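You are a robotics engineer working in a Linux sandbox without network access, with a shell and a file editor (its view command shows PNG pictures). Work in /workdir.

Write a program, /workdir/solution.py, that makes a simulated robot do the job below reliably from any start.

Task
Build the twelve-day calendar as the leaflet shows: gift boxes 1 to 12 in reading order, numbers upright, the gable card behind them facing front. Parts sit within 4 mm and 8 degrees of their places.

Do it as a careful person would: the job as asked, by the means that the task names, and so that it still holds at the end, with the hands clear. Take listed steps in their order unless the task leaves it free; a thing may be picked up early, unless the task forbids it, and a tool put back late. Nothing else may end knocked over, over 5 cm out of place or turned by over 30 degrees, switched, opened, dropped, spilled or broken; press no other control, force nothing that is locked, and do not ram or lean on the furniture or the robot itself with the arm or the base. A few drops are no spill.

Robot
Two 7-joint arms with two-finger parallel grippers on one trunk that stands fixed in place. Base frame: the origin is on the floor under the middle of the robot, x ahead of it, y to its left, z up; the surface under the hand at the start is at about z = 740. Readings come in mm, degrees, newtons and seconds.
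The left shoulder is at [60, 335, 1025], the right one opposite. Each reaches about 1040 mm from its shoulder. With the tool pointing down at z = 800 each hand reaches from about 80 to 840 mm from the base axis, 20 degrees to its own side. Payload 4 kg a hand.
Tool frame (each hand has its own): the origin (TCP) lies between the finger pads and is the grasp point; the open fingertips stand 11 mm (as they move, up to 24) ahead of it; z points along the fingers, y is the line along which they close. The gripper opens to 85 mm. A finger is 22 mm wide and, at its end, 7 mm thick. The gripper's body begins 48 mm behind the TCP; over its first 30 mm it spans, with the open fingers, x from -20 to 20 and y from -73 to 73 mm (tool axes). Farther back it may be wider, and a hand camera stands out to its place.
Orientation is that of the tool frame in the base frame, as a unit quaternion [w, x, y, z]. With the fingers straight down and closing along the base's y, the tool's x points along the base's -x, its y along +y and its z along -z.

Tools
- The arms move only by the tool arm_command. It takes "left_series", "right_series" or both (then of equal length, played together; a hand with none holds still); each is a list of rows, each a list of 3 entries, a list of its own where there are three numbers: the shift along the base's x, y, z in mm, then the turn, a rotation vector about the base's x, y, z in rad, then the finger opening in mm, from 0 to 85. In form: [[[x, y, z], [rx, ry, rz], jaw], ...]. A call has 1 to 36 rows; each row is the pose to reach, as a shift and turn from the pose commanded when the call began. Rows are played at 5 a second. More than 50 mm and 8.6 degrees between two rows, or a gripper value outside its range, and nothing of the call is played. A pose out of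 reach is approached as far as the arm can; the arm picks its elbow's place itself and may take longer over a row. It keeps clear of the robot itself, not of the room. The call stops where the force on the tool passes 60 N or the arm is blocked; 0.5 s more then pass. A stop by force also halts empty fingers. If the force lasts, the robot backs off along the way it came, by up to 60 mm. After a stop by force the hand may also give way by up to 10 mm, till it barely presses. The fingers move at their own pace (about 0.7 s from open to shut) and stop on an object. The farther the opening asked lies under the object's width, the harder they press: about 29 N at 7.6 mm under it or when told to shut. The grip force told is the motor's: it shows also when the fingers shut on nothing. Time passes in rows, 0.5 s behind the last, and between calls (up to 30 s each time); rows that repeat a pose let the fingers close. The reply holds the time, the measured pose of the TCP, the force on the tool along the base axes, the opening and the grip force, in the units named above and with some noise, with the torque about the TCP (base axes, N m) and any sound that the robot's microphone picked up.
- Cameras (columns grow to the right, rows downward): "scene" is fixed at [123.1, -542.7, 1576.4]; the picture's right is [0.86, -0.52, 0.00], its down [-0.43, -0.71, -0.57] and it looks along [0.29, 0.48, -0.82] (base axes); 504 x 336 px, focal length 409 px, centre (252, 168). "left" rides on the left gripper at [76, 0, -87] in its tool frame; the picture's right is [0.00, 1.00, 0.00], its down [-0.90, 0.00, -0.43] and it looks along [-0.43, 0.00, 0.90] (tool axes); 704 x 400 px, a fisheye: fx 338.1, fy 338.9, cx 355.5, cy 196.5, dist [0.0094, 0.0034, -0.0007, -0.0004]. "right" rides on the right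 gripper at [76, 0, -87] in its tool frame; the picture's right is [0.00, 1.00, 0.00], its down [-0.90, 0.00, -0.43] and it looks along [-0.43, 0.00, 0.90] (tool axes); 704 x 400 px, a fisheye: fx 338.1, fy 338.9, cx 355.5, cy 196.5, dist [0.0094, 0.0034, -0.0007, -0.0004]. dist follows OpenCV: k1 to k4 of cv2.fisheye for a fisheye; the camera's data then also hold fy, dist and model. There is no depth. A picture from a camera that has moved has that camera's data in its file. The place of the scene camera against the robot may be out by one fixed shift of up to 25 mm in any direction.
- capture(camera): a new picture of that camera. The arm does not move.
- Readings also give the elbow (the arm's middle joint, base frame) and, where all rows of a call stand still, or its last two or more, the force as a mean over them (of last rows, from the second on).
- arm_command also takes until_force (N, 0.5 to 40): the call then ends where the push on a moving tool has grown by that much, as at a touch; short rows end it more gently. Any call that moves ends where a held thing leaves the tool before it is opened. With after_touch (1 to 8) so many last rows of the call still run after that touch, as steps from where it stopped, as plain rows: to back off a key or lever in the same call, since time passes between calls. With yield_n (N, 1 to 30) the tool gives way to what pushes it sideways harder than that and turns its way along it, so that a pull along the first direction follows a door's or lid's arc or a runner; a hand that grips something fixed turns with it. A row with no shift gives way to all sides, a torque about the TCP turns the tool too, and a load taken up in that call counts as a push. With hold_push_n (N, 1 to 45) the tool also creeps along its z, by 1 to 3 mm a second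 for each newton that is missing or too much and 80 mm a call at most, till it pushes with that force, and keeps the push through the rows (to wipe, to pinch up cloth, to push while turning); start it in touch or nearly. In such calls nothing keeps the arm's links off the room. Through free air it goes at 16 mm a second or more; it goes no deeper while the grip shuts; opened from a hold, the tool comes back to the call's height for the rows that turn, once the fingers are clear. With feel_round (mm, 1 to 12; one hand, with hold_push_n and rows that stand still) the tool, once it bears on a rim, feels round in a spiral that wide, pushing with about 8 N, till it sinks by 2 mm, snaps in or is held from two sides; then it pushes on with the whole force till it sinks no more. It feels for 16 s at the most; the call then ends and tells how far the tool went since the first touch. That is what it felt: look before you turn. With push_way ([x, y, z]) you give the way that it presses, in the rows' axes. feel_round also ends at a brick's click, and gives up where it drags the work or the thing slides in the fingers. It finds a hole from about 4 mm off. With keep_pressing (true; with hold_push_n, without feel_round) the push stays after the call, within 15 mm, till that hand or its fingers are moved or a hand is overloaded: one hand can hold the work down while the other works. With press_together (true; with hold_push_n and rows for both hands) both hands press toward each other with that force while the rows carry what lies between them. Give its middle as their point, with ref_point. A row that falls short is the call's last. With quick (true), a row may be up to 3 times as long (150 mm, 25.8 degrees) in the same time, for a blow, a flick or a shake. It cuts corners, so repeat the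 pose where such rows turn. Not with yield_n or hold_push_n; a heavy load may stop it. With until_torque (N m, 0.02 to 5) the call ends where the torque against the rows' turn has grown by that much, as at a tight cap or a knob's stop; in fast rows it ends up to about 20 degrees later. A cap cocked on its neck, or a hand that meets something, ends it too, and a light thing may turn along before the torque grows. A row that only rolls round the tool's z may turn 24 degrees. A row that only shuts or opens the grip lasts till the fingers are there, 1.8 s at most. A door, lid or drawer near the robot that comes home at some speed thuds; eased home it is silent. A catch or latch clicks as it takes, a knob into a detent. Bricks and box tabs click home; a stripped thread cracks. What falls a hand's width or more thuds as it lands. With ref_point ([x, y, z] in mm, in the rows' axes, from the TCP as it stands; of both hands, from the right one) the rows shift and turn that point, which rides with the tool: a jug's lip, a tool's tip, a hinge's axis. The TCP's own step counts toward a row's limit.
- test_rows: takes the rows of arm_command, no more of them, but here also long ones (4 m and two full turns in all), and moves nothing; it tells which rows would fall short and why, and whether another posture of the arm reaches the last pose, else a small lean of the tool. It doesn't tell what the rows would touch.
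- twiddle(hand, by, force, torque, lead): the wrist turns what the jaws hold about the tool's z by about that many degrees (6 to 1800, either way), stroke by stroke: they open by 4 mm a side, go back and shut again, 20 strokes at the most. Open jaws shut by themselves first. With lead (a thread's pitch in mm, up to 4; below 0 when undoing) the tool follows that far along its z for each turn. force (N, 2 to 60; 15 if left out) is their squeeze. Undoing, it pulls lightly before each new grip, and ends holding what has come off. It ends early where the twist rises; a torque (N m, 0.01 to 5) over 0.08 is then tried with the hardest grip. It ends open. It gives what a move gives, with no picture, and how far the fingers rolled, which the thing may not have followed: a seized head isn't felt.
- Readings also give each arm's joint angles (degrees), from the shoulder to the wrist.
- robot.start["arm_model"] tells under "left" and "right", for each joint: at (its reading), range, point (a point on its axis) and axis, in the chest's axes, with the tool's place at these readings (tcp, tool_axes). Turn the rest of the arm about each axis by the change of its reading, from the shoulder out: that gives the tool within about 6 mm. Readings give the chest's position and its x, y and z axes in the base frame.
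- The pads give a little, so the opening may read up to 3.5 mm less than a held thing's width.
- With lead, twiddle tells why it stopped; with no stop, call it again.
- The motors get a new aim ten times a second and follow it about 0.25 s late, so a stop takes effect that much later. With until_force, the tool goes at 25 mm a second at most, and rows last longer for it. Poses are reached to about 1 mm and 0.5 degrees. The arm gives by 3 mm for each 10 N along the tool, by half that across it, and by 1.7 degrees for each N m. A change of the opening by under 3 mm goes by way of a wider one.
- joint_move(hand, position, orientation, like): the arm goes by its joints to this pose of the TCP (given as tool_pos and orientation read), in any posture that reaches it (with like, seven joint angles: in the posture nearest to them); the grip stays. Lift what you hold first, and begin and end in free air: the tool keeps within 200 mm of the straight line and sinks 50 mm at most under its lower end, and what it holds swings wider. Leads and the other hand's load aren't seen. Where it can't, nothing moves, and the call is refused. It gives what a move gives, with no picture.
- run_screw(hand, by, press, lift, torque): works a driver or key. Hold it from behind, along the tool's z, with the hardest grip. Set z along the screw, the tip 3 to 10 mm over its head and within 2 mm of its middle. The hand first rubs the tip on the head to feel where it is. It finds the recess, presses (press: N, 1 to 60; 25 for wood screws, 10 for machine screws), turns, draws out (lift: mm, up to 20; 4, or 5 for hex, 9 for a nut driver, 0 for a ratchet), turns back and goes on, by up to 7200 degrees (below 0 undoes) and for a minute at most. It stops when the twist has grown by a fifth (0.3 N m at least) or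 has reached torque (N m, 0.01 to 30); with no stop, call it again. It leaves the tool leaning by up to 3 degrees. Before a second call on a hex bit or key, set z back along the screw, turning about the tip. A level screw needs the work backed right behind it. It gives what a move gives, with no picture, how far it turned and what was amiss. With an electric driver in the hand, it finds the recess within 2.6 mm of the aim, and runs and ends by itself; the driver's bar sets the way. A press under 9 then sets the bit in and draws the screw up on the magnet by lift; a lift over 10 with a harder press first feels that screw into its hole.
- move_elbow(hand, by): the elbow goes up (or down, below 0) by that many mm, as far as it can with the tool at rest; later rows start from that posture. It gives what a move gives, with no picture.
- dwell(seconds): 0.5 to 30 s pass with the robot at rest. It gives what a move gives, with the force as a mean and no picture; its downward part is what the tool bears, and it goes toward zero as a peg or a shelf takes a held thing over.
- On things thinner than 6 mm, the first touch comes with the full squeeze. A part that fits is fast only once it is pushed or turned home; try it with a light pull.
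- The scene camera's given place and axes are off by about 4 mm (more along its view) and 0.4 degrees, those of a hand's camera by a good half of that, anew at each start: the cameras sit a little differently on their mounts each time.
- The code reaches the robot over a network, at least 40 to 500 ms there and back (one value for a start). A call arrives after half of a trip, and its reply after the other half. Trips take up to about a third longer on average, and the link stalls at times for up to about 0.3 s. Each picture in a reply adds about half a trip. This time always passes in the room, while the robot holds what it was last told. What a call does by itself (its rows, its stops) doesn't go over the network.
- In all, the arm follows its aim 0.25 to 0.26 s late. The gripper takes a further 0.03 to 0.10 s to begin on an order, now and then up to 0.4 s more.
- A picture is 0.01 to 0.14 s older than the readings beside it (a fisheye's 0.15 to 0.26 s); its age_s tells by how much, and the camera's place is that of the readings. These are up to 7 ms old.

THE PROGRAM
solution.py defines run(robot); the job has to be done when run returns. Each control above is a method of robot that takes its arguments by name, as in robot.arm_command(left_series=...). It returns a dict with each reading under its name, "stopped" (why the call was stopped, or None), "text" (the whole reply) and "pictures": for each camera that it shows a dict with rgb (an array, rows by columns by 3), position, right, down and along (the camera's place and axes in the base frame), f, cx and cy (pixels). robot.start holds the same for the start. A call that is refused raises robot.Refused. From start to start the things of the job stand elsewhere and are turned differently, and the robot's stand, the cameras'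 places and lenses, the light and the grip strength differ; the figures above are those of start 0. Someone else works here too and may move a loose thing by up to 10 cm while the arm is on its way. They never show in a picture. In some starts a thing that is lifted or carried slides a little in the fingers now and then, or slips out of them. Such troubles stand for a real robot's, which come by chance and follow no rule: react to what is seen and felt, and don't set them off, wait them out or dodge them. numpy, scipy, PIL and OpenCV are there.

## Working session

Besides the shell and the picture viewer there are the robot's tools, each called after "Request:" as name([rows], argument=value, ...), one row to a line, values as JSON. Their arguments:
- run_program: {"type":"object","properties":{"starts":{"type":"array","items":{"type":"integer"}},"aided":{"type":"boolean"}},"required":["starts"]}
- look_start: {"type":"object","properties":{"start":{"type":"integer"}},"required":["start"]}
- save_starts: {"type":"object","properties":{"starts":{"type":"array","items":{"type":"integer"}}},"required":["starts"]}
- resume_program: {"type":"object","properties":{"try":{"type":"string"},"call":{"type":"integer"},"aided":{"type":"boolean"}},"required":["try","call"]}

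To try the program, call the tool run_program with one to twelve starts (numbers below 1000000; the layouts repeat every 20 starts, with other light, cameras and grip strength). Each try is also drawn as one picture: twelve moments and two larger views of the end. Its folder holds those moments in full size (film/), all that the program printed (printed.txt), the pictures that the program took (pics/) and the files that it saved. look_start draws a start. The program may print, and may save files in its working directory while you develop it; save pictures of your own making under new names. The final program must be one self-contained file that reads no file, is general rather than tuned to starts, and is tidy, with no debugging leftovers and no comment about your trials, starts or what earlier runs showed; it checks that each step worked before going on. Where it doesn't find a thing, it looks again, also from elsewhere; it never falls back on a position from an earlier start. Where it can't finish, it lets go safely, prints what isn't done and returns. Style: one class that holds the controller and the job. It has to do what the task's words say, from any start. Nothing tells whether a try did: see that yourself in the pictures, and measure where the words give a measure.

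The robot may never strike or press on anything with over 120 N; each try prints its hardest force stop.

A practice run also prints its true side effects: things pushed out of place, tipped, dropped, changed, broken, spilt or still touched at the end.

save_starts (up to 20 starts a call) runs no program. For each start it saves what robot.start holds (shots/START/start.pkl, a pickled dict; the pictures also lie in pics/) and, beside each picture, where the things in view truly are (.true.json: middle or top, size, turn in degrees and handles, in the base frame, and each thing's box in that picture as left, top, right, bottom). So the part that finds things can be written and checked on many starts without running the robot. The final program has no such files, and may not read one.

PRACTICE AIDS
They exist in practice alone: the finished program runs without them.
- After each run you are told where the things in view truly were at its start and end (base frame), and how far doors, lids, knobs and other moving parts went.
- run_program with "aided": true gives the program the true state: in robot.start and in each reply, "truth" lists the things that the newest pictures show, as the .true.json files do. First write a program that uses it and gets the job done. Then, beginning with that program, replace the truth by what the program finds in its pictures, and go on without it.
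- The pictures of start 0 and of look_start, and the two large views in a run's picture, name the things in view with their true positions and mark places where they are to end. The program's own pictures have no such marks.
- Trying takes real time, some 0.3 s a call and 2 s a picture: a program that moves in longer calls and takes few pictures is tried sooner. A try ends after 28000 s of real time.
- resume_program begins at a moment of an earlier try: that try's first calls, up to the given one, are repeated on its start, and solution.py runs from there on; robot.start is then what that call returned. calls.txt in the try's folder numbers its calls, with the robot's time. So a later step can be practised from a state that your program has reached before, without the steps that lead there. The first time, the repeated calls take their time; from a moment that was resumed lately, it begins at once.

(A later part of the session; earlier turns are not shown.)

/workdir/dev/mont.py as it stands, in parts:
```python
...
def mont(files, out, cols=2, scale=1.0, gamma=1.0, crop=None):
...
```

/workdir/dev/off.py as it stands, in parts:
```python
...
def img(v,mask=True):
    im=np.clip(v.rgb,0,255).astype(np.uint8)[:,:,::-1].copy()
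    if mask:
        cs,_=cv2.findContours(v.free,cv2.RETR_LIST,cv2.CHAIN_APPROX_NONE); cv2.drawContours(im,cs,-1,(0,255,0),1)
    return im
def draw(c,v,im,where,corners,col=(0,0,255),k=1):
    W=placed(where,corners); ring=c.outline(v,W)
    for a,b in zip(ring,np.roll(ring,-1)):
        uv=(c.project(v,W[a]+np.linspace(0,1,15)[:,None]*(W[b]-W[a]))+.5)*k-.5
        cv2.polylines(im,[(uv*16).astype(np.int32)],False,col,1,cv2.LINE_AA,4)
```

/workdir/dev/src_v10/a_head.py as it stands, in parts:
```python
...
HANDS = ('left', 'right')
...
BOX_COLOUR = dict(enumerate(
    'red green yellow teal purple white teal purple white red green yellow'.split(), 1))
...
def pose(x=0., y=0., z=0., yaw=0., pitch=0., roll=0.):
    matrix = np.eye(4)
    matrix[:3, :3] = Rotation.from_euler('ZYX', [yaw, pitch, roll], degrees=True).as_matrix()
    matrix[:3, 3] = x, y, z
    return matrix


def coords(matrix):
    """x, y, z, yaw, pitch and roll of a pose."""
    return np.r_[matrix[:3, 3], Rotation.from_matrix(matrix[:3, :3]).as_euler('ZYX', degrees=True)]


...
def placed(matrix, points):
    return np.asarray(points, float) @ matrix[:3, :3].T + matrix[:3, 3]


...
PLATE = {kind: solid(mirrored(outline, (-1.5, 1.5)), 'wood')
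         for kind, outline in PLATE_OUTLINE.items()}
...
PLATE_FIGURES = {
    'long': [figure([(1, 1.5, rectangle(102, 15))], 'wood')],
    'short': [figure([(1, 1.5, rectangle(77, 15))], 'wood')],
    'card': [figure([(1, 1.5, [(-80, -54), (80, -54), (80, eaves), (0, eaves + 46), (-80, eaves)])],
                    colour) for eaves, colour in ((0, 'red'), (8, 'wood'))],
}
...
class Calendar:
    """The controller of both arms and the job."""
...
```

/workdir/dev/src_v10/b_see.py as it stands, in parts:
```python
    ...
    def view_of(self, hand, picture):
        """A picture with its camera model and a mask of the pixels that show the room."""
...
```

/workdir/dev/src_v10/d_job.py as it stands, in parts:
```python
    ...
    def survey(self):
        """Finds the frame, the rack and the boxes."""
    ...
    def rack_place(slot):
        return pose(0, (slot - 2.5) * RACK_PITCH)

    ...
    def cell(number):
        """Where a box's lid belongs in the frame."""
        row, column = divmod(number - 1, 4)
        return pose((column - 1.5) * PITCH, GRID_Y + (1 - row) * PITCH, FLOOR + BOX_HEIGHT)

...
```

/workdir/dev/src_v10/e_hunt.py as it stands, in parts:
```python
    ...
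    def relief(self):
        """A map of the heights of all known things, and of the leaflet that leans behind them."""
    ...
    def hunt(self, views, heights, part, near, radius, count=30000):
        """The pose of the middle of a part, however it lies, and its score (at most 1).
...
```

```bash
cd /workdir; grep -l "FORCED DROP s5" runs/*/out.txt; for f in $(grep -l "FORCED DROP s5" runs/*/out.txt); do echo == $f; cat $(dirname $f)/printed.txt | head -8; grep -A40 "FORCED DROP s5" $f | grep -v "T held" | cut -c1-220 | head -24; done 2>/dev/null | head -150; ls runs/*/log.pkl | wc -l; ls runs/*/log.pkl | tail -40 | tr '\n' ' '
```

```text
runs/016_start20/out.txt
runs/016_start21/out.txt
runs/016_start22/out.txt
runs/016_start23/out.txt
runs/016_start32/out.txt
runs/016_start33/out.txt
runs/016_start34/out.txt
runs/016_start35/out.txt
runs/016_start36/out.txt
runs/016_start37/out.txt
runs/020_start21/out.txt
runs/020_start27/out.txt
== runs/016_start20/out.txt
#165 343s FORCED DROP s5 row 0 of 8
#169 350s       L ((long divider (508.00 106.00 788.00) -88.00 19) (long divider (491.00 27.00 781.00) -87.00 91) (short divider (359.00 94.00 755.00) -73.00 91) (short divider (508.00 -49.00 783.00) -176.00 12) (short d
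#172 357s       L ((long divider (508.00 106.00 788.00) -88.00 19) (long divider (491.00 27.00 781.00) -87.00 91) (short divider (359.00 94.00 755.00) -73.00 91) (short divider (508.00 -49.00 783.00) -176.00 12) (short d
#175 364s       L ((long divider (508.00 106.00 788.00) -88.00 19) (long divider (491.00 27.00 781.00) -87.00 91) (short divider (359.00 94.00 755.00) -73.00 91) (short divider (508.00 -49.00 783.00) -176.00 12) (short d
#175 364s LANDED 5 (gable card (655.00 193.00 757.00) tilt 106 yaw -89.00 (740.00 773.00)) 6
#177 369s       L ((long divider (508.00 106.00 788.00) -88.00 19) (long divider (491.00 27.00 781.00) -87.00 91) (short divider (359.00 94.00 755.00) -73.00 91) (short divider (508.00 -49.00 783.00) -176.00 12) (short d
#180 374s       L ((long divider (508.00 106.00 788.00) -88.00 19) (long divider (491.00 27.00 781.00) -87.00 91) (short divider (359.00 94.00 755.00) -73.00 91) (short divider (508.00 -49.00 783.00) -176.00 12) (short d
#183 379s       L ((long divider (508.00 106.00 788.00) -88.00 19) (long divider (491.00 27.00 781.00) -87.00 91) (short divider (359.00 94.00 755.00) -73.00 91) (short divider (508.00 -49.00 783.00) -176.00 12) (short d
#186 384s       L ((long divider (508.00 106.00 788.00) -88.00 19) (long divider (491.00 27.00 781.00) -87.00 91) (short divider (359.00 94.00 755.00) -73.00 91) (short divider (508.00 -49.00 783.00) -176.00 12) (short d
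#186 384s PLATECASE 5 (169 172 175 177 180 183 186)
real time 717 s
== runs/016_start21/out.txt
#146 271s FORCED DROP s5 row 2 of 8
#150 278s       L ((short divider (517.00 303.00 761.00) -109.00 103) (short divider (576.00 242.00 775.00) -148.00 114) (short divider (618.00 198.00 783.00) -160.00 90) (gable card (659.00 304.00 779.00) -79.00 91))
#152 280s       L ((short divider (517.00 303.00 761.00) -109.00 103) (short divider (576.00 242.00 775.00) -148.00 114) (short divider (618.00 198.00 783.00) -160.00 90) (gable card (659.00 304.00 779.00) -79.00 91))
#154 282s       L ((short divider (517.00 303.00 761.00) -109.00 103) (short divider (576.00 242.00 775.00) -148.00 114) (short divider (618.00 198.00 783.00) -160.00 90) (gable card (659.00 304.00 779.00) -79.00 91))
#154 282s LANDED 5 (gable card (659.00 304.00 779.00) tilt 91 yaw -79.00 (769.00 790.00)) 6
#156 287s       L ((short divider (517.00 303.00 761.00) -109.00 103) (short divider (576.00 242.00 775.00) -148.00 114) (short divider (618.00 198.00 783.00) -160.00 90) (gable card (659.00 304.00 779.00) -79.00 91))
#158 290s       L ((short divider (517.00 303.00 761.00) -109.00 103) (short divider (576.00 242.00 775.00) -148.00 114) (short divider (618.00 198.00 783.00) -160.00 90) (gable card (659.00 304.00 779.00) -79.00 91))
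#160 294s       L ((short divider (517.00 303.00 761.00) -109.00 103) (short divider (576.00 242.00 775.00) -148.00 114) (short divider (618.00 198.00 783.00) -160.00 90) (gable card (659.00 304.00 779.00) -79.00 91))
#162 297s       L ((short divider (517.00 303.00 761.00) -109.00 103) (short divider (576.00 242.00 775.00) -148.00 114) (short divider (618.00 198.00 783.00) -160.00 90) (gable card (659.00 304.00 779.00) -79.00 91))
#162 297s PLATECASE 5 (150 152 154 156 158 160 162)
real time 598 s
== runs/016_start22/out.txt
#162 321s FORCED DROP s5 row 3 of 8
#166 328s       L ((long divider (632.00 132.00 788.00) -90.00 12) (long divider (613.00 162.00 794.00) -89.00 16) (short divider (526.00 246.00 760.00) -120.00 86) (short divider (568.00 265.00 762.00) -104.00 76) (gabl
#168 330s       L ((long divider (632.00 132.00 788.00) -90.00 12) (long divider (613.00 162.00 794.00) -89.00 16) (short divider (526.00 246.00 760.00) -120.00 86) (short divider (568.00 265.00 762.00) -104.00 76) (gabl
#171 336s       L ((long divider (632.00 132.00 788.00) -90.00 12) (long divider (613.00 162.00 794.00) -89.00 16) (short divider (526.00 246.00 760.00) -120.00 86) (short divider (568.00 265.00 762.00) -104.00 76) (gabl
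#171 336s LANDED 5 (gable card (743.00 217.00 763.00) tilt 113 yaw -93.00 (726.00 799.00)) 6
#174 344s       L ((long divider (632.00 132.00 788.00) -90.00 12) (long divider (613.00 162.00 794.00) -89.00 16) (short divider (526.00 246.00 760.00) -120.00 86) (short divider (568.00 265.00 762.00) -104.00 76) (gabl
#176 348s       L ((long divider (632.00 132.00 788.00) -90.00 12) (long divider (613.00 162.00 794.00) -89.00 16) (short divider (526.00 246.00 760.00) -120.00 86) (short divider (568.00 265.00 762.00) -104.00 76) (gabl
#178 352s       L ((long divider (632.00 132.00 788.00) -90.00 12) (long divider (613.00 162.00 794.00) -89.00 16) (short divider (526.00 246.00 760.00) -120.00 86) (short divider (568.00 265.00 762.00) -104.00 76) (gabl
#180 356s       L ((long divider (632.00 132.00 788.00) -90.00 12) (long divider (613.00 162.00 794.00) -89.00 16) (short divider (526.00 246.00 760.00) -120.00 86) (short divider (568.00 265.00 762.00) -104.00 76) (gabl
#180 356s PLATECASE 5 (166 168 171 174 176 178 180)
real time 670 s
== runs/016_start23/out.txt
#165 378s FORCED DROP s5 row 6 of 22
#169 384s       L ((long divider (535.00 -1.00 775.00) -74.00 91) (long divider (578.00 -44.00 769.00) -78.00 90) (short divider (448.00 162.00 766.00) -92.00 74) (short divider (537.00 44.00 796.00) -143.00 73) (short d
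#171 387s       L ((long divider (535.00 -1.00 775.00) -74.00 91) (long divider (578.00 -44.00 769.00) -78.00 90) (short divider (448.00 162.00 766.00) -92.00 74) (short divider (537.00 44.00 796.00) -143.00 73) (short d
#173 391s       L ((long divider (535.00 -1.00 775.00) -74.00 91) (long divider (578.00 -44.00 769.00) -78.00 90) (short divider (448.00 162.00 766.00) -92.00 74) (short divider (537.00 44.00 796.00) -143.00 73) (short d
#173 391s LANDED 5 (gable card (575.00 154.00 772.00) tilt 90 yaw -164.00 (770.00 773.00)) 6
#175 397s       L ((long divider (535.00 -1.00 775.00) -74.00 91) (long divider (578.00 -44.00 769.00) -78.00 90) (short divider (448.00 162.00 766.00) -92.00 74) (short divider (537.00 44.00 796.00) -143.00 73) (short d
#177 401s       L ((long divider (535.00 -1.00 775.00) -74.00 91) (long divider (578.00 -44.00 769.00) -78.00 90) (short divider (448.00 162.00 766.00) -92.00 74) (short divider (537.00 44.00 796.00) -143.00 73) (short d
#179 405s       L ((long divider (535.00 -1.00 775.00) -74.00 91) (long divider (578.00 -44.00 769.00) -78.00 90) (short divider (448.00 162.00 766.00) -92.00 74) (short divider (537.00 44.00 796.00) -143.00 73) (short d
#181 409s       L ((long divider (535.00 -1.00 775.00) -74.00 91) (long divider (578.00 -44.00 769.00) -78.00 90) (short divider (448.00 162.00 766.00) -92.00 74) (short divider (537.00 44.00 796.00) -143.00 73) (short d
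#181 409s PLATECASE 5 (169 171 173 175 177 179 181)
real time 713 s
== runs/016_start32/out.txt
#164 289s FORCED DROP s5 row 5 of 8
#168 296s       L ((long divider (583.00 237.00 788.00) -90.00 9) (long divider (588.00 211.00 791.00) -91.00 11) (short divider (474.00 236.00 760.00) -115.00 90) (short divider (519.00 248.00 762.00) -120.00 94) (short
#170 298s       L ((long divider (583.00 237.00 788.00) -90.00 9) (long divider (588.00 211.00 791.00) -91.00 11) (short divider (474.00 236.00 760.00) -115.00 90) (short divider (519.00 248.00 762.00) -120.00 94) (short
#173 304s       L ((long divider (583.00 237.00 788.00) -90.00 9) (long divider (588.00 211.00 791.00) -91.00 11) (short divider (474.00 236.00 760.00) -115.00 90) (short divider (519.00 248.00 762.00) -120.00 94) (short
#173 304s LANDED 5 (gable card (704.00 128.00 766.00) tilt 117 yaw -98.00 (735.00 797.00)) 6
#176 312s       L ((long divider (583.00 237.00 788.00) -90.00 9) (long divider (588.00 211.00 791.00) -91.00 11) (short divider (474.00 236.00 760.00) -115.00 90) (short divider (519.00 248.00 762.00) -120.00 94) (short
#178 315s       L ((long divider (583.00 237.00 788.00) -90.00 9) (long divider (588.00 211.00 791.00) -91.00 11) (short divider (474.00 236.00 760.00) -115.00 90) (short divider (519.00 248.00 762.00) -120.00 94) (short
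#181 319s       L ((long divider (583.00 237.00 788.00) -90.00 9) (long divider (588.00 211.00 791.00) -91.00 11) (short divider (474.00 236.00 760.00) -115.00 90) (short divider (519.00 248.00 762.00) -120.00 94) (short
#183 323s       L ((long divider (583.00 237.00 788.00) -90.00 9) (long divider (588.00 211.00 791.00) -91.00 11) (short divider (474.00 236.00 760.00) -115.00 90) (short divider (519.00 248.00 762.00) -120.00 94) (short
#183 323s PLATECASE 5 (168 170 173 176 178 181 183)
real time 638 s
== runs/016_start33/out.txt
#166 330s FORCED DROP s5 row 4 of 8
#170 337s       L ((long divider (470.00 168.00 780.00) -97.00 90) (long divider (503.00 159.00 779.00) -92.00 90) (short divider (378.00 188.00 756.00) -119.00 87) (short divider (395.00 173.00 754.00) -128.00 90) (shor
#172 340s       L ((long divider (470.00 168.00 780.00) -97.00 90) (long divider (503.00 159.00 779.00) -92.00 90) (short divider (378.00 188.00 756.00) -119.00 87) (short divider (395.00 173.00 754.00) -128.00 90) (shor
#174 344s       L ((long divider (470.00 168.00 780.00) -97.00 90) (long divider (503.00 159.00 779.00) -92.00 90) (short divider (378.00 188.00 756.00) -119.00 87) (short divider (395.00 173.00 754.00) -128.00 90) (shor
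#174 344s LANDED 5 (gable card (605.00 116.00 766.00) tilt 117 yaw -93.00 (739.00 792.00)) 6
#176 349s       L ((long divider (470.00 168.00 780.00) -97.00 90) (long divider (503.00 159.00 779.00) -92.00 90) (short divider (378.00 188.00 756.00) -119.00 87) (short divider (395.00 173.00 754.00) -128.00 90) (shor
#179 354s       L ((long divider (470.00 168.00 780.00) -97.00 90) (long divider (503.00 159.00 779.00) -92.00 90) (short divider (378.00 188.00 756.00) -119.00 87) (short divider (395.00 173.00 754.00) -128.00 90) (shor
#182 359s       L ((long divider (470.00 168.00 780.00) -97.00 90) (long divider (503.00 159.00 779.00) -92.00 90) (short divider (378.00 188.00 756.00) -119.00 87) (short divider (395.00 173.00 754.00) -128.00 90) (shor
#185 364s       L ((long divider (470.00 168.00 780.00) -97.00 90) (long divider (503.00 159.00 779.00) -92.00 90) (short divider (378.00 188.00 756.00) -119.00 87) (short divider (395.00 173.00 754.00) -128.00 90) (shor
#185 364s PLATECASE 5 (170 172 174 176 179 182 185)
real time 700 s
== runs/016_start34/out.txt
#164 292s FORCED DROP s5 row 4 of 8
   !! #165 arm_command left hand out of reach, approached as far as the arm can: row 6 (row 6: joint 1 at its end (1 is at the shoulder); short by 24.0 mm and 1.0 degrees) [[615.7, 85.7, 918.7], [320.6, -380.3, 1029.8]]
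   !! #167 arm_command left hand out of reach, approached as far as the arm can: row 1 (row 1: joint 1 at its end (1 is at the shoulder); short by 10.0 mm and 8.0 degrees) [[617.6, 88.7, 934.9], [320.6, -380.3, 1029.8]]
   !! #168 arm_command left hand out of reach, approached as far as the arm can: row 1 (row 1: joint 1 at its end (1 is at the shoulder); short by 5.0 mm and 0.0 degrees) [[617.9, 89.4, 945.6], [320.6, -380.3, 1029.8]]
#169 298s       L ((long divider (548.00 69.00 772.00) -106.00 91) (long divider (531.00 183.00 780.00) -96.00 90) (short divider (468.00 192.00 761.00) -120.00 85) (short divider (499.00 231.00 764.00) -101.00 77) (gabl
#171 302s       L ((long divider (548.00 69.00 772.00) -106.00 91) (long divider (531.00 183.00 780.00) -96.00 90) (short divider (468.00 192.00 761.00) -120.00 85) (short divider (499.00 231.00 764.00) -101.00 77) (gabl
   !! #172 arm_command left hand out of reach, approached as far as the arm can: row 8 (row 8: joint 1 at its end (1 is at the shoulder); short by 14.0 mm and 0.0 degrees) [[399.7, 28.7, 988.5], [320.5, -380.3, 1029.8]]
#174 305s       L ((long divider (548.00 69.00 772.00) -106.00 91) (long divider (531.00 183.00 780.00) -96.00 90) (short divider (468.00 192.00 761.00) -120.00 85) (short divider (499.00 231.00 764.00) -101.00 77) (gabl
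#174 305s LANDED 5 (gable card (665.00 114.00 767.00) tilt 118 yaw -113.00 (718.00 816.00)) 6
#176 310s       L ((long divider (548.00 69.00 772.00) -106.00 91) (long divider (531.00 183.00 780.00) -96.00 90) (short divider (468.00 192.00 761.00) -120.00 85) (short divider (499.00 231.00 764.00) -101.00 77) (gabl
   !! #177 arm_command left hand out of reach, approached as far as the arm can: row 2 (row 2: joint 1 at its end (1 is at the shoulder); short by 4.0 mm and 5.0 degrees) [[629.5, 93.9, 906.6], [320.5, -380.3, 1029.8]]
   !! #178 arm_command left hand out of reach, approached as far as the arm can: row 1 (row 1: joint 1 at its end (1 is at the shoulder); short by 7.0 mm and 0.0 degrees) [[629.9, 94.6, 915.0], [320.5, -380.3, 1029.8]]
#179 312s       L ((long divider (548.00 69.00 772.00) -106.00 91) (long divider (531.00 183.00 780.00) -96.00 90) (short divider (468.00 192.00 761.00) -120.00 85) (short divider (499.00 231.00 764.00) -101.00 77) (gabl
   !! #180 arm_command left hand out of reach, approached as far as the arm can: row 1 (row 1: joint 1 at its end (1 is at the shoulder); short by 1.0 mm and 4.0 degrees) [[632.1, 97.3, 914.5], [320.6, -380.3, 1029.8]]
   !! #181 arm_command left hand out of reach, approached as far as the arm can: row 1 (row 1: joint 1 at its end (1 is at the shoulder); short by 6.0 mm and 0.0 degrees) [[633.0, 98.3, 924.0], [320.6, -380.3, 1029.7]]
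#182 314s       L ((long divider (548.00 69.00 772.00) -106.00 91) (long divider (531.00 183.00 780.00) -96.00 90) (short divider (468.00 192.00 761.00) -120.00 85) (short divider (499.00 231.00 764.00) -101.00 77) (gabl
   !! #183 arm_command left hand out of reach, approached as far as the arm can: row 2 (row 2: joint 1 at its end (1 is at the shoulder); short by 2.0 mm and 4.0 degrees) [[633.4, 102.2, 922.6], [320.6, -380.3, 1029.8]]
#185 316s       L ((long divider (548.00 69.00 772.00) -106.00 91) (long divider (531.00 183.00 780.00) -96.00 90) (short divider (468.00 192.00 761.00) -120.00 85) (short divider (499.00 231.00 764.00) -101.00 77) (gabl
#185 316s PLATECASE 5 (169 171 174 176 179 182 185)
real time 610 s
== runs/016_start35/out.txt
#142 292s FORCED DROP s5 row 10 of 12
#146 298s       L ((short divider (574.00 158.00 784.00) -93.00 90) (short divider (470.00 221.00 783.00) -91.00 90) (gable card (552.00 158.00 787.00) -16.00 90))
#148 302s       L ((short divider (574.00 158.00 784.00) -93.00 90) (short divider (470.00 221.00 783.00) -91.00 90) (gable card (552.00 158.00 787.00) -16.00 90))
#150 305s       L ((short divider (574.00 158.00 784.00) -93.00 90) (short divider (470.00 221.00 783.00) -91.00 90) (gable card (552.00 158.00 787.00) -16.00 90))
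#150 305s LANDED 5 (gable card (552.00 158.00 787.00) tilt 90 yaw -16.00 (785.00 788.00)) 6
#152 311s       L ((short divider (574.00 158.00 784.00) -93.00 90) (short divider (470.00 221.00 783.00) -91.00 90) (gable card (552.00 158.00 787.00) -16.00 90))
#154 314s       L ((short divider (574.00 158.00 784.00) -93.00 90) (short divider (470.00 221.00 783.00) -91.00 90) (gable card (552.00 158.00 787.00) -16.00 90))
#156 318s       L ((short divider (574.00 158.00 784.00) -93.00 90) (short divider (470.00 221.00 783.00) -91.00 90) (gable card (552.00 158.00 787.00) -16.00 90))
#158 322s       L ((short divider (574.00 158.00 784.00) -93.00 90) (short divider (470.00 221.00 783.00) -91.00 90) (gable card (552.00 158.00 787.00) -16.00 90))
#158 322s PLATECASE 5 (146 148 150 152 154 156 158)
real time 624 s
== runs/016_start36/out.txt
#160 326s FORCED DROP s5 row 15 of 25
#164 335s       L ((long divider (634.00 -2.00 769.00) -100.00 90) (short divider (553.00 170.00 761.00) -118.00 90) (short divider (575.00 193.00 762.00) -113.00 89) (gable card (602.00 44.00 779.00) 163.00 89))
#166 338s       L ((long divider (634.00 -2.00 769.00) -100.00 90) (short divider (553.00 170.00 761.00) -118.00 90) (short divider (575.00 193.00 762.00) -113.00 89) (gable card (602.00 44.00 779.00) 163.00 89))
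#168 341s       L ((long divider (634.00 -2.00 769.00) -100.00 90) (short divider (553.00 170.00 761.00) -118.00 90) (short divider (575.00 193.00 762.00) -113.00 89) (gable card (602.00 44.00 779.00) 163.00 89))
#168 341s LANDED 5 (gable card (602.00 44.00 779.00) tilt 89 yaw 163.00 (764.00 793.00)) 6
#170 346s       L ((long divider (634.00 -2.00 769.00) -100.00 90) (short divider (553.00 170.00 761.00) -118.00 90) (short divider (575.00 193.00 762.00) -113.00 89) (gable card (602.00 44.00 779.00) 163.00 89))
#172 350s       L ((long divider (634.00 -2.00 769.00) -100.00 90) (short divider (553.00 170.00 761.00) -118.00 90) (short divider (575.00 193.00 762.00) -113.00 89) (gable card (602.00 44.00 779.00) 163.00 89))
#174 354s       L ((long divider (634.00 -2.00 769.00) -100.00 90) (short divider (553.00 170.00 761.00) -118.00 90) (short divider (575.00 193.00 762.00) -113.00 89) (gable card (602.00 44.00 779.00) 163.00 89))
#176 358s       L ((long divider (634.00 -2.00 769.00) -100.00 90) (short divider (553.00 170.00 761.00) -118.00 90) (short divider (575.00 193.00 762.00) -113.00 89) (gable card (602.00 44.00 779.00) 163.00 89))
#176 358s PLATECASE 5 (164 166 168 170 172 174 176)
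real time 654 s
== runs/016_start37/out.txt
#158 301s FORCED DROP s5 row 12 of 15
#162 307s       L ((long divider (490.00 281.00 796.00) -98.00 88) (long divider (535.00 192.00 788.00) 166.00 5) (short divider (375.00 374.00 767.00) -95.00 73) (short divider (375.00 393.00 760.00) -89.00 93) (short d
#164 310s       L ((long divider (490.00 281.00 796.00) -98.00 88) (long divider (535.00 192.00 788.00) 166.00 5) (short divider (375.00 374.00 767.00) -95.00 73) (short divider (375.00 393.00 760.00) -89.00 93) (short d
#166 313s       L ((long divider (490.00 281.00 796.00) -98.00 88) (long divider (535.00 192.00 788.00) 166.00 5) (short divider (375.00 374.00 767.00) -95.00 73) (short divider (375.00 393.00 760.00) -89.00 93) (short d
#166 313s LANDED 5 (gable card (516.00 98.00 782.00) tilt 58 yaw 165.00 (752.00 812.00)) 6
#168 318s       L ((long divider (490.00 281.00 796.00) -98.00 88) (long divider (535.00 192.00 788.00) 166.00 5) (short divider (375.00 374.00 767.00) -95.00 73) (short divider (375.00 393.00 760.00) -89.00 93) (short d
#170 322s       L ((long divider (490.00 281.00 796.00) -98.00 88) (long divider (535.00 192.00 788.00) 166.00 5) (short divider (375.00 374.00 767.00) -95.00 73) (short divider (375.00 393.00 760.00) -89.00 93) (short d
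#172 326s       L ((long divider (490.00 281.00 796.00) -98.00 88) (long divider (535.00 192.00 788.00) 166.00 5) (short divider (375.00 374.00 767.00) -95.00 73) (short divider (375.00 393.00 760.00) -89.00 93) (short d
#174 329s       L ((long divider (490.00 281.00 796.00) -98.00 88) (long divider (535.00 192.00 788.00) 166.00 5) (short divider (375.00 374.00 767.00) -95.00 73) (short divider (375.00 393.00 760.00) -89.00 93) (short d
#174 329s PLATECASE 5 (162 164 166 168 170 172 174)
real time 641 s
== runs/020_start21/out.txt
Stopped: the gable card lies where the fingers cannot grip it. Not done: gable card
#817 1526s FORCED DROP s5 row 2 of 8
#821 1532s       L ((gable card (768.00 321.00 756.00) -93.00 105))
#821 1532s   fit_outline measure_racked [11.4 6.4 0.0 -5.6 0.0 0.0] 0.35
#825 1542s   grasp take left [-0.1 -0.2 -0.6 -0.0 -0.1 -0.1] 3 0.20 [1.2 -0.4 0.4] False
#827 1544s   take pick_plate left [724.7 368.4 862.0 84.9 0.0 0.0] 3 20 False 19.80
#827 1544s recover_plate 5 [0.0 77.5 6.0 0.0 0.0 0.0]
#830 1548s       L ((gable card (768.00 321.00 756.00) -93.00 105))
#832 1551s       L ((gable card (768.00 321.00 756.00) -93.00 105))
#834 1554s       L ((gable card (768.00 321.00 756.00) -93.00 105))
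#836 1558s       L ((gable card (768.00 321.00 756.00) -93.00 105))
#838 1567s   hunt 4 200 [769.0 318.9 756.6 -93.4 6.3 -103.0] 0.79 TRUE gable card err [1.0 -2.1 0.6] tilt 105 yaw -93.00
#838 1567s   hunt 4 200 [629.5 71.2 799.9 29.4 -0.6 6.2] 0.28 TRUE short divider err [0.5 -1.8 32.9] tilt 0 yaw -179.00
#840 1575s       L ((gable card (768.00 321.00 756.00) -93.00 105))
#842 1579s       L ((gable card (768.00 321.00 756.00) -93.00 105))
#844 1582s       L ((gable card (768.00 321.00 756.00) -93.00 105))
#846 1586s       L ((gable card (768.00 321.00 756.00) -93.00 105))
#849 1593s   hunt 4 45 [767.5 320.1 757.8 -93.8 4.5 -105.2] 0.89 TRUE gable card err [-0.5 -0.9 1.8] tilt 105 yaw -93.00
#849 1593s   hunt 4 45 [815.4 237.7 786.9 -92.0 -12.0 103.9] 0.20 TRUE gable card err [47.4 -83.3 30.9] tilt 105 yaw -93.00
#849 1593s   locate_plate [715.5 322.5 771.9 -93.8 4.5 -105.2] tilt 105.15
108
runs/021_start23/log.pkl runs/021_start25/log.pkl runs/021_start26/log.pkl runs/021_start28/log.pkl runs/021_start29/log.pkl runs/021_start30/log.pkl runs/022_start24/log.pkl runs/022_start31/log.pkl runs/022_start32/log.pkl runs/022_start35/log.pkl runs/024_start23/log.pkl runs/024_start26/log.pkl runs/024_start28/log.pkl runs/024_start41/log.pkl runs/025_start28/log.pkl runs/026_start42/log.pkl runs/026_start44/log.pkl runs/026_start45/log.pkl runs/026_start47/log.pkl runs/026_start49/log.pkl runs/026_start53/log.pkl runs/026_start56/log.pkl runs/026_start57/log.pkl runs/027_start61/log.pkl runs/027_start62/log.pkl runs/027_start64/log.pkl runs/027_start69/log.pkl runs/027_start76/log.pkl runs/027_start78/log.pkl runs/028_start76/log.pkl runs/030_start131/log.pkl runs/037_start131/log.pkl runs/038_start131/log.pkl runs/039_start131/log.pkl runs/040_start131/log.pkl runs/041_start131/log.pkl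 runs/042_start43/log.pkl runs/042_start48/log.pkl runs/042_start54/log.pkl runs/042_start57/log.pkl 
```

```bash
cd /workdir; cat runs/020_start27/printed.txt; grep -A60 "FORCED DROP s5" runs/020_start27/out.txt | grep -v " L ((" | cut -c1-170 | head -24; cat runs/044_start152/pics/376_left.json; cat dev/sheet.py; cat dev/mont.py
```

```text
The calendar is built.
#718 1419s FORCED DROP s5 row 0 of 8
#722 1426s   fit_outline measure_racked [0.0 0.0 0.0 0.0 0.0 0.0] 0.00
#722 1426s recover_plate 5 [0.0 77.5 6.0 0.0 0.0 0.0]
#732 1450s   hunt 4 200 [575.6 -31.1 776.6 179.1 -14.9 91.2] 0.41 TRUE short divider err [5.6 2.9 9.6] tilt 0 yaw -178.00
#732 1450s   hunt 4 200 [595.6 162.3 773.7 -88.2 0.6 83.2] 0.69 TRUE gable card err [0.6 0.3 2.7] tilt 90 yaw -88.00
#743 1478s   hunt 4 45 [550.6 57.3 817.3 -132.0 23.1 146.9] 0.15 TRUE gift box err [-17.4 68.3 42.3] tilt 0 yaw -88.00
#743 1478s   hunt 4 45 [594.2 162.1 771.5 92.9 1.2 -89.4] 0.73 TRUE gable card err [-0.8 0.1 0.5] tilt 90 yaw -88.00
#743 1478s   locate_plate [648.1 164.8 770.9 -87.1 -1.2 89.4] tilt 89.37
#747 1492s   grasp take left [0.3 -0.4 1.0 0.2 0.0 0.1] 74.08 71.50 [1.3 1.0 1.9] True
#748 1493s   take recover_plate left [607.7 233.0 779.2 92.9 1.2 0.6] 74.08 83.08 True 71.10
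#754 1507s   grasp hand_over right [-0.2 -1.0 0.5 -0.0 0.2 -0.1] 3 3.20 [0.7 -0.3 -0.3] True
#757 1514s   hand_over True right
#759 1518s       T held gable card in hand [-4.0 -0.2 -51.1] in frame [3.7 76.9 120.0] yaw 0.00 tilt 2 frame err [-0.5 -0.5 -0.1]
#759 1518s   fit_outline aim_plate [3.8 -0.9 0.0 0.2 0.0 0.0] 0.95
#759 1518s   fit_outline track_labels [0.4 -0.9 0.0 0.2 0.0 0.0] 0.86
#759 1518s   fit_outline track_frame [0.5 0.8 0.0 0.0 0.0 0.0] 0.95
#760 1527s   spiral (36.00 22.00 2) [0.9 0.4 22.6 -0.1 -0.2 0.1] F [3.2 -0.3 -0.4] 100T [0.3 -18.0 -3.0] 
#760 1527s level_plate right card [-3.3 0.9 -104.5 -179.8 0.2 0.0] [0.0 77.5 6.0 0.0 0.0 0.0]
#762 1532s   lower level_plate (-8 14) 0.02
#766 1536s       T held gable card in hand [-5.2 -0.2 -50.5] in frame [0.7 78.0 120.0] yaw 0.00 tilt 0 frame err [0.1 -1.1 0.1]
#766 1536s   fit_outline aim_plate [1.2 0.4 0.0 0.0 0.0 0.0] 0.96
#766 1536s   fit_outline track_labels [-0.1 -0.0 0.0 0.0 0.0 0.0] 0.84
#766 1536s   fit_outline track_frame [0.3 0.7 0.0 0.1 0.0 0.0] 0.89
#767 1544s   spiral (36.00 22.00 2.50) [0.1 -0.6 22.5 0.2 -0.0 -0.1] F [0.0 0.5 0.8] 100T [6.0 0.8 -3.0] 
{"position": [666.3, -27.2, 1073.2], "right": [-0.9106, -0.4132, 0.0025], "down": [-0.351, 0.7767, 0.523], "along": [-0.218, 0.4753, -0.8523], "f": 338.1, "cx": 355.5, "cy": 196.5, "fy": 338.9, "dist": [0.0094, 0.0034, -0.0007, -0.0004], "model": "fisheye", "age_s": 0.193}import sys, glob, cv2, numpy as np
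d, lo, hi = sys.argv[1], int(sys.argv[2]), int(sys.argv[3])
out = sys.argv[4] if len(sys.argv) > 4 else 'view/sheet.png'
ps = [p for p in sorted(glob.glob(d + '/pics/*.png')) if lo <= int(p.split('/')[-1].split('_')[0]) <= hi and 'scene' not in p]
cols = 5 if len(ps) <= 30 else 8
w = 1900 // cols
ims = []
for p in ps:
    im = cv2.resize(cv2.imread(p), (w, w * 400 // 704), interpolation=cv2.INTER_AREA)
    cv2.putText(im, p.split('/')[-1][:5], (3, 16), 0, .55, (0, 255, 255), 2); ims.append(im)
while len(ims) % cols: ims.append(ims[0] * 0)
cv2.imwrite(out, np.vstack([np.hstack(ims[k:k+cols]) for k in range(0, len(ims), cols)]))
import sys, cv2, numpy as np
def mont(files, out, cols=2, scale=1.0, gamma=1.0, crop=None):
    ims=[]
    for f in files:
        im = cv2.imread(f) if isinstance(f,str) else f
        if crop: im = im[crop[1]:crop[3], crop[0]:crop[2]]
        if gamma!=1: im=(255*(im/255.)**gamma).astype(np.uint8)
        if scale!=1: im=cv2.resize(im,None,fx=scale,fy=scale,interpolation=cv2.INTER_CUBIC if scale>1 else cv2.INTER_AREA)
        ims.append(im)
    H=max(i.shape[0] for i in ims); W=max(i.shape[1] for i in ims)
    ims=[cv2.copyMakeBorder(i,0,H-i.shape[0],0,W-i.shape[1],cv2.BORDER_CONSTANT) for i in ims]
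    while len(ims)%cols: ims.append(np.zeros_like(ims[0]))
    cv2.imwrite(out,np.vstack([np.hstack(ims[i:i+cols]) for i in range(0,len(ims),cols)]))
```

```bash
cd /workdir/dev; cat > replay.py <<'E'
from off import *
import os
CAM=np.eye(4); CAM[:3,:3]=np.array([[0,1,0],[-.9,0,-.43],[-.43,0,.9]]).T; CAM[:3,:3]=Rotation.from_matrix(CAM[:3,:3]).as_matrix(); CAM[:3,3]=[75.6,0,-87.1]
def load(path):
    p=json.load(open(path[:-4]+'.json')); p['rgb']=cv2.imread(path)[:,:,::-1].copy(); return p
def reading(hand,p,width=85.):
    E=np.eye(4); E[:3,:3]=Rotation.from_matrix(np.array([p['right'],p['down'],p['along']]).T).as_matrix(); E[:3,3]=p['position']
    T=E@np.linalg.inv(CAM); x,y,z,w=Rotation.from_matrix(T[:3,:3]).as_quat()
    return {hand+'_tool_pos':T[:3,3].tolist(),hand+'_orientation':[w,x,y,z],hand+'_grip_width':width,'pictures':{hand:p}}
class Fake:
    Refused=KeyError
    def __init__(s,run):
        s.files=[f for f in sorted(glob.glob(f'/workdir/runs/{run}/pics/*.png'),key=lambda f:int(os.path.basename(f).split('_')[0])) if 'scene' not in f]
        s.start={}
        for h in HANDS: s.start.update(reading(h,load([f for f in s.files if h in os.path.basename(f)][0])))
        s.files=[f for f in s.files if not os.path.basename(f).startswith('000')]; s.k=0
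    def capture(s,camera):
        f=s.files[s.k]; s.k+=1; assert camera in os.path.basename(f),(f,camera)
        return reading(camera,load(f))
def surveyed(run):
    r=Fake(run); c=Calendar(r)
    c.move=lambda *a,**k: True; c.take_posture=lambda h: None
    c.survey()
    def get(n,width=85.):
        f=[f for f in r.files if int(os.path.basename(f).split('_')[0])==n][0]; h='left' if 'left' in os.path.basename(f) else 'right'
        p=load(f); c.state={**c.state,**reading(h,p,width)}; return c.view_of(h,p)
    return c,get
E
cat > t29.py <<'E'
from replay import *
c,get=surveyed('044_start152')
print(coords(c.frame),coords(c.rack),c.mount)
c.seated=set(BOX_COLOUR); c.boxes={n:c.frame@c.cell(n) for n in BOX_COLOUR}; c.racked=set(); c.walls|={(0,1),(0,2),(0,3),(1,1),(1,2)}
v=[get(n) for n in (373,376,378,380)]; close=[get(n) for n in (384,386,388,390)]
H=c.relief(); ims=[img(x) for x in v+close]
for k,part in enumerate(PLATE_FIGURES['card']):
  for vs,o in ((v,0),(close,4)):
    w,s=c.hunt(vs,H,part,placed(c.rack@c.rack_place(5),(0,-50,0)),200); print(part.colour,coords(w),s)
    for i,x in enumerate(vs): draw(c,x,ims[o+i],w@pose(z=-54),PLATE['card'].corners,[(0,0,255),(255,255,0)][k])
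mont(ims,'/workdir/view/m.png',3,.9)
E
time python3 t29.py
```

```text
[582.14  73.21 746.   -91.66   0.     0.  ] [548.55 329.14 758.   -91.61   0.     0.  ] {'left': array([ 0.93, -0.41,  0.9 ,  0.02,  0.12,  0.16]), 'right': array([-1.63, -1.52,  1.45, -0.05,  0.18, -0.18])}
red [671.17 253.5  811.77 -93.59   4.86  -2.11] 0.4118912433962082
red [669.91 251.53 814.25  87.32  -9.75   1.05] 0.42677633528121933
wood [ 609.96  333.08  754.56   -0.64    6.03 -106.25] 0.36253383722868127
wood [666.77 251.96 813.51 -92.11   9.42   2.29] 0.41007090511064953
real	0m12.851s
user	0m12.062s
sys	0m0.887s
```

View /workdir/view/m.png

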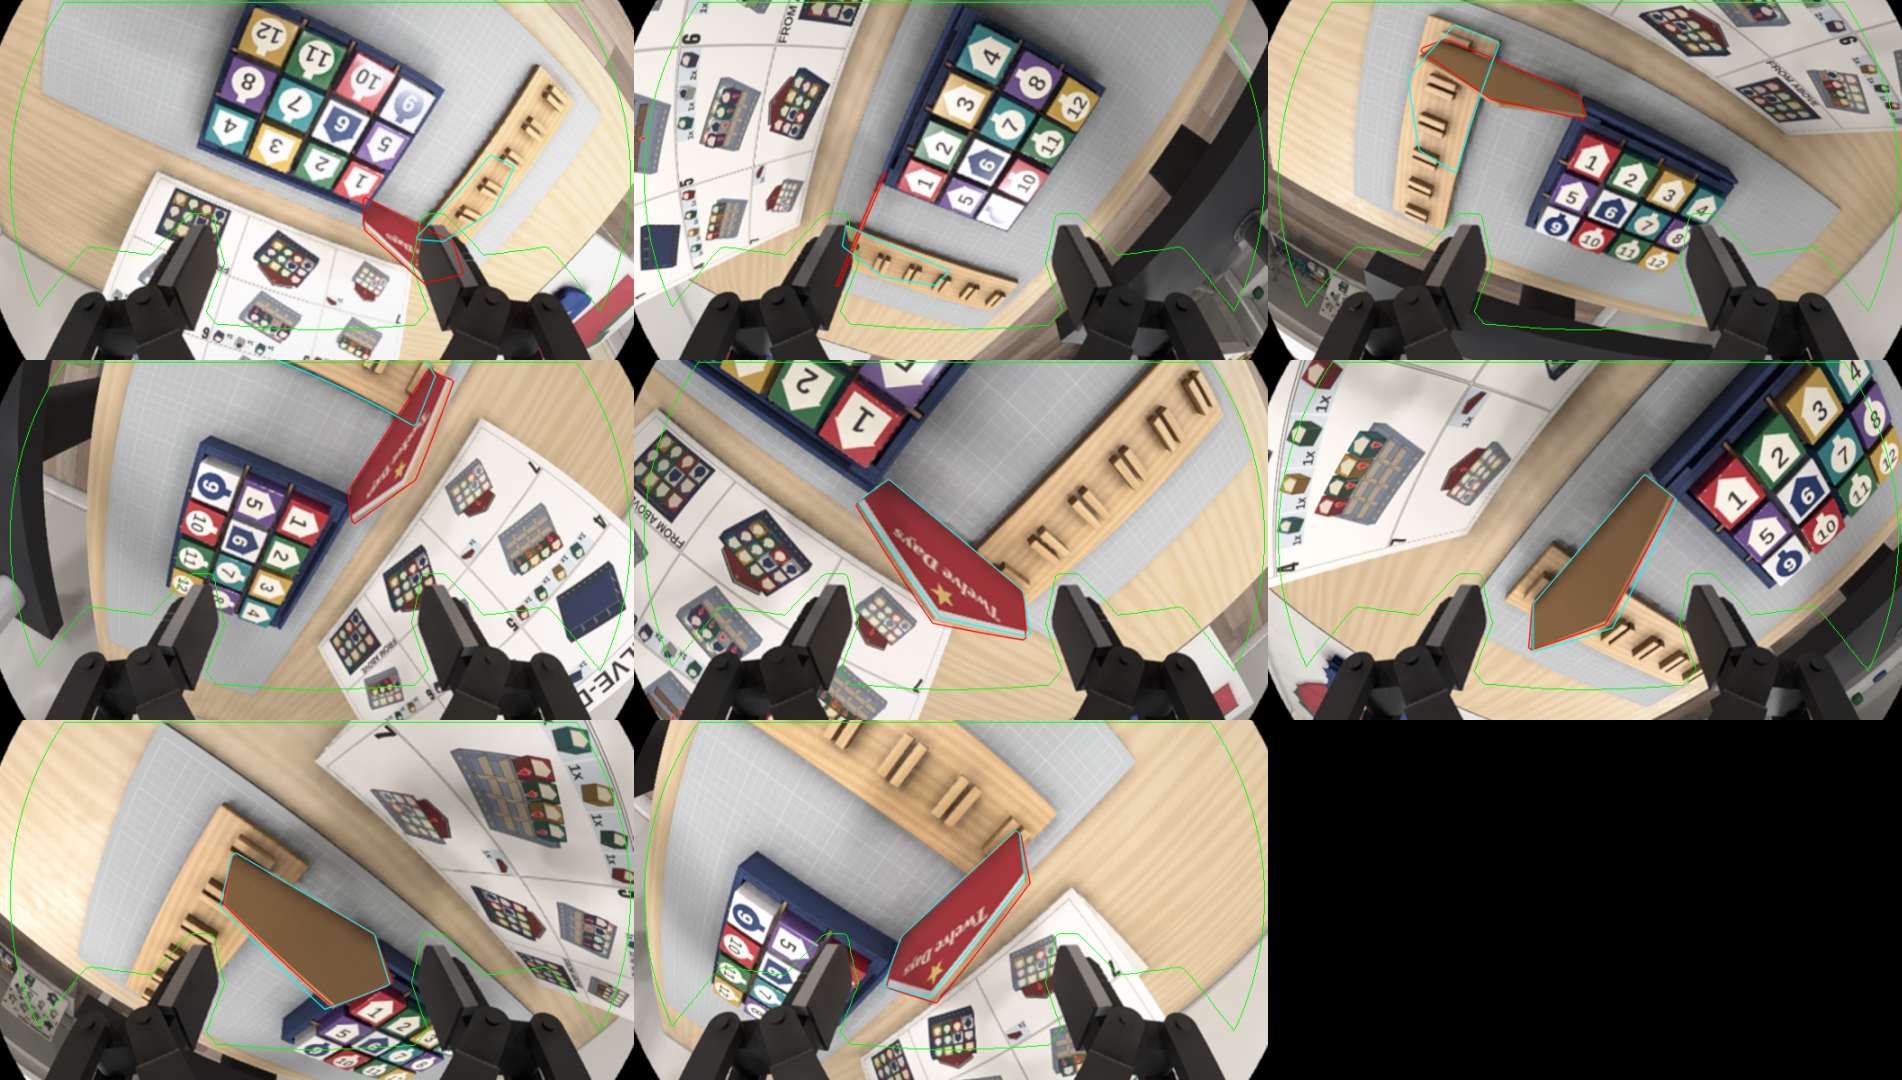

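```bash
cd /workdir; cat runs/0[2-4]*/out.txt | grep "fit_outline measure_racked" | awk '{print $NF}' | sort -n | awk '{b=int($1*10); h[b]++} END{for(i=0;i<=10;i++) print i/10, h[i]+0}' | tr '\n' ';'; echo; cat runs/0[2-4]*/out.txt | grep "fit_outline aim_plate" | awk '{print $NF}' | sort -n | awk '{b=int($1*10); h[b]++} END{for(i=0;i<=10;i++) print i/10, h[i]+0}' | tr '\n' ';'; echo; grep -H "fit_outline aim_plate" runs/0[2-4]*/out.txt | awk '$NF<0.6' | cut -c1-150;  grep -H "fit_outline measure_racked" runs/0[2-4]*/out.txt | awk '$NF>0.3 && $NF<0.6' | cut -c1-150 | head -40; cat dev/ed.py
```

```text
0 58;0.1 16;0.2 22;0.3 10;0.4 99;0.5 62;0.6 15;0.7 0;0.8 9;0.9 5;1 0;
0 0;0.1 0;0.2 0;0.3 0;0.4 1;0.5 4;0.6 24;0.7 95;0.8 98;0.9 41;1 56;
runs/020_start21/out.txt:#237 491s   fit_outline aim_plate [-2.5 0.1 0.0 -0.1 0.0 0.0] 0.57
runs/024_start28/out.txt:#204 460s   fit_outline aim_plate [-0.7 0.0 0.0 -0.0 0.0 0.0] 0.53
runs/026_start57/out.txt:#237 525s   fit_outline aim_plate [-0.5 -0.2 0.0 0.0 0.0 0.0] 0.50
runs/042_start57/out.txt:#73 156s   fit_outline aim_plate [0.1 -0.4 0.0 -0.1 0.0 0.0] 0.53
runs/042_start57/out.txt:#389 731s   fit_outline aim_plate [0.5 0.7 0.0 -0.2 0.0 -0.0] 0.49
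runs/020_start21/out.txt:#28 61s   fit_outline measure_racked [-0.2 -1.0 0.0 0.0 0.0 0.0] 0.58
runs/020_start21/out.txt:#46 97s   fit_outline measure_racked [-0.5 0.2 0.0 -0.1 0.0 0.0] 0.55
runs/020_start21/out.txt:#64 133s   fit_outline measure_racked [0.4 -0.1 0.0 -0.1 0.0 0.0] 0.49
runs/020_start21/out.txt:#82 169s   fit_outline measure_racked [0.2 0.3 0.0 -0.1 0.0 0.0] 0.48
runs/020_start21/out.txt:#100 206s   fit_outline measure_racked [0.1 0.0 0.0 0.2 0.0 0.0] 0.47
runs/020_start21/out.txt:#821 1532s   fit_outline measure_racked [11.4 6.4 0.0 -5.6 0.0 0.0] 0.35
runs/020_start21/out.txt:#858 1614s   fit_outline measure_racked [5.0 17.9 0.0 -9.9 0.0 0.0] 0.31
runs/020_start24/out.txt:#28 68s   fit_outline measure_racked [0.2 0.1 0.0 0.0 0.0 0.0] 0.59
runs/020_start24/out.txt:#46 108s   fit_outline measure_racked [0.2 0.2 0.0 -0.1 0.0 0.0] 0.59
runs/020_start24/out.txt:#64 149s   fit_outline measure_racked [-0.1 0.3 0.0 -0.0 0.0 0.0] 0.49
runs/020_start24/out.txt:#82 189s   fit_outline measure_racked [-0.4 0.0 0.0 -0.1 0.0 0.0] 0.49
runs/020_start24/out.txt:#100 229s   fit_outline measure_racked [0.2 0.6 0.0 0.1 0.0 0.0] 0.48
runs/020_start27/out.txt:#64 140s   fit_outline measure_racked [-0.0 -0.3 0.0 -0.0 0.0 0.0] 0.48
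runs/020_start27/out.txt:#82 179s   fit_outline measure_racked [0.1 -0.2 0.0 0.1 0.0 0.0] 0.47
runs/020_start27/out.txt:#100 219s   fit_outline measure_racked [-0.2 -0.5 0.0 -0.2 0.0 0.0] 0.48
runs/021_start23/out.txt:#105 257s   fit_outline measure_racked [3.0 0.2 0.0 -0.0 0.0 0.0] 0.58
runs/021_start23/out.txt:#123 300s   fit_outline measure_racked [0.3 -0.4 0.0 -0.0 0.0 0.0] 0.48
runs/021_start23/out.txt:#183 446s   fit_outline measure_racked [1.1 2.6 0.0 0.1 0.0 0.0] 0.48
runs/021_start25/out.txt:#30 68s   fit_outline measure_racked [-0.2 -0.7 0.0 0.0 0.0 0.0] 0.58
runs/021_start25/out.txt:#142 315s   fit_outline measure_racked [-0.3 -0.1 0.0 0.1 0.0 0.0] 0.48
runs/021_start25/out.txt:#202 449s   fit_outline measure_racked [0.2 0.3 0.0 -0.0 0.0 0.0] 0.49
runs/021_start25/out.txt:#260 575s   fit_outline measure_racked [0.5 2.1 0.0 0.1 0.0 0.0] 0.48
runs/021_start26/out.txt:#30 69s   fit_outline measure_racked [-0.2 -1.3 0.0 0.1 0.0 0.0] 0.56
runs/021_start28/out.txt:#30 68s   fit_outline measure_racked [-0.2 -0.7 0.0 0.0 0.0 0.0] 0.58
runs/021_start28/out.txt:#84 187s   fit_outline measure_racked [-0.3 -0.2 0.0 -0.0 0.0 0.0] 0.58
runs/021_start28/out.txt:#233 564s   fit_outline measure_racked [0.0 -0.9 0.0 -0.1 0.0 0.0] 0.48
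runs/021_start28/out.txt:#282 673s   fit_outline measure_racked [0.5 0.2 0.0 0.0 0.0 0.0] 0.47
runs/021_start28/out.txt:#342 810s   fit_outline measure_racked [-0.0 0.2 0.0 -0.0 0.0 0.0] 0.48
runs/021_start29/out.txt:#30 68s   fit_outline measure_racked [0.2 0.1 0.0 -0.0 0.0 0.0] 0.58
runs/021_start29/out.txt:#90 204s   fit_outline measure_racked [0.1 0.3 0.0 -0.1 0.0 0.0] 0.58
runs/021_start29/out.txt:#150 342s   fit_outline measure_racked [-0.7 -0.7 0.0 0.1 0.0 0.0] 0.48
runs/021_start29/out.txt:#199 451s   fit_outline measure_racked [0.5 -1.4 0.0 -0.0 0.0 0.0] 0.48
runs/021_start29/out.txt:#248 560s   fit_outline measure_racked [-0.5 -0.6 0.0 0.0 0.0 0.0] 0.48
runs/021_start30/out.txt:#30 68s   fit_outline measure_racked [-0.7 -0.6 0.0 0.0 0.0 0.0] 0.58
runs/021_start30/out.txt:#95 212s   fit_outline measure_racked [-0.2 0.2 0.0 -0.0 0.0 0.0] 0.58
runs/021_start30/out.txt:#155 349s   fit_outline measure_racked [0.1 -0.3 0.0 0.0 0.0 0.0] 0.47
runs/021_start30/out.txt:#209 465s   fit_outline measure_racked [0.3 -0.1 0.0 0.0 0.0 0.0] 0.48
runs/021_start30/out.txt:#269 608s   fit_outline measure_racked [-0.1 0.0 0.0 -0.6 0.0 0.0] 0.40
runs/022_start24/out.txt:#66 151s   fit_outline measure_racked [0.8 -0.3 0.0 -0.1 0.0 0.0] 0.50
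runs/022_start24/out.txt:#84 191s   fit_outline measure_racked [0.1 -0.1 0.0 0.0 0.0 0.0] 0.49
def sub(p,*pairs):
    p='/workdir/src/'+p; s=open(p).read()
    for a,b in pairs:
        assert s.count(a)==1,(p,a,s.count(a))
        s=s.replace(a,b)
    open(p,'w').write(s)
```

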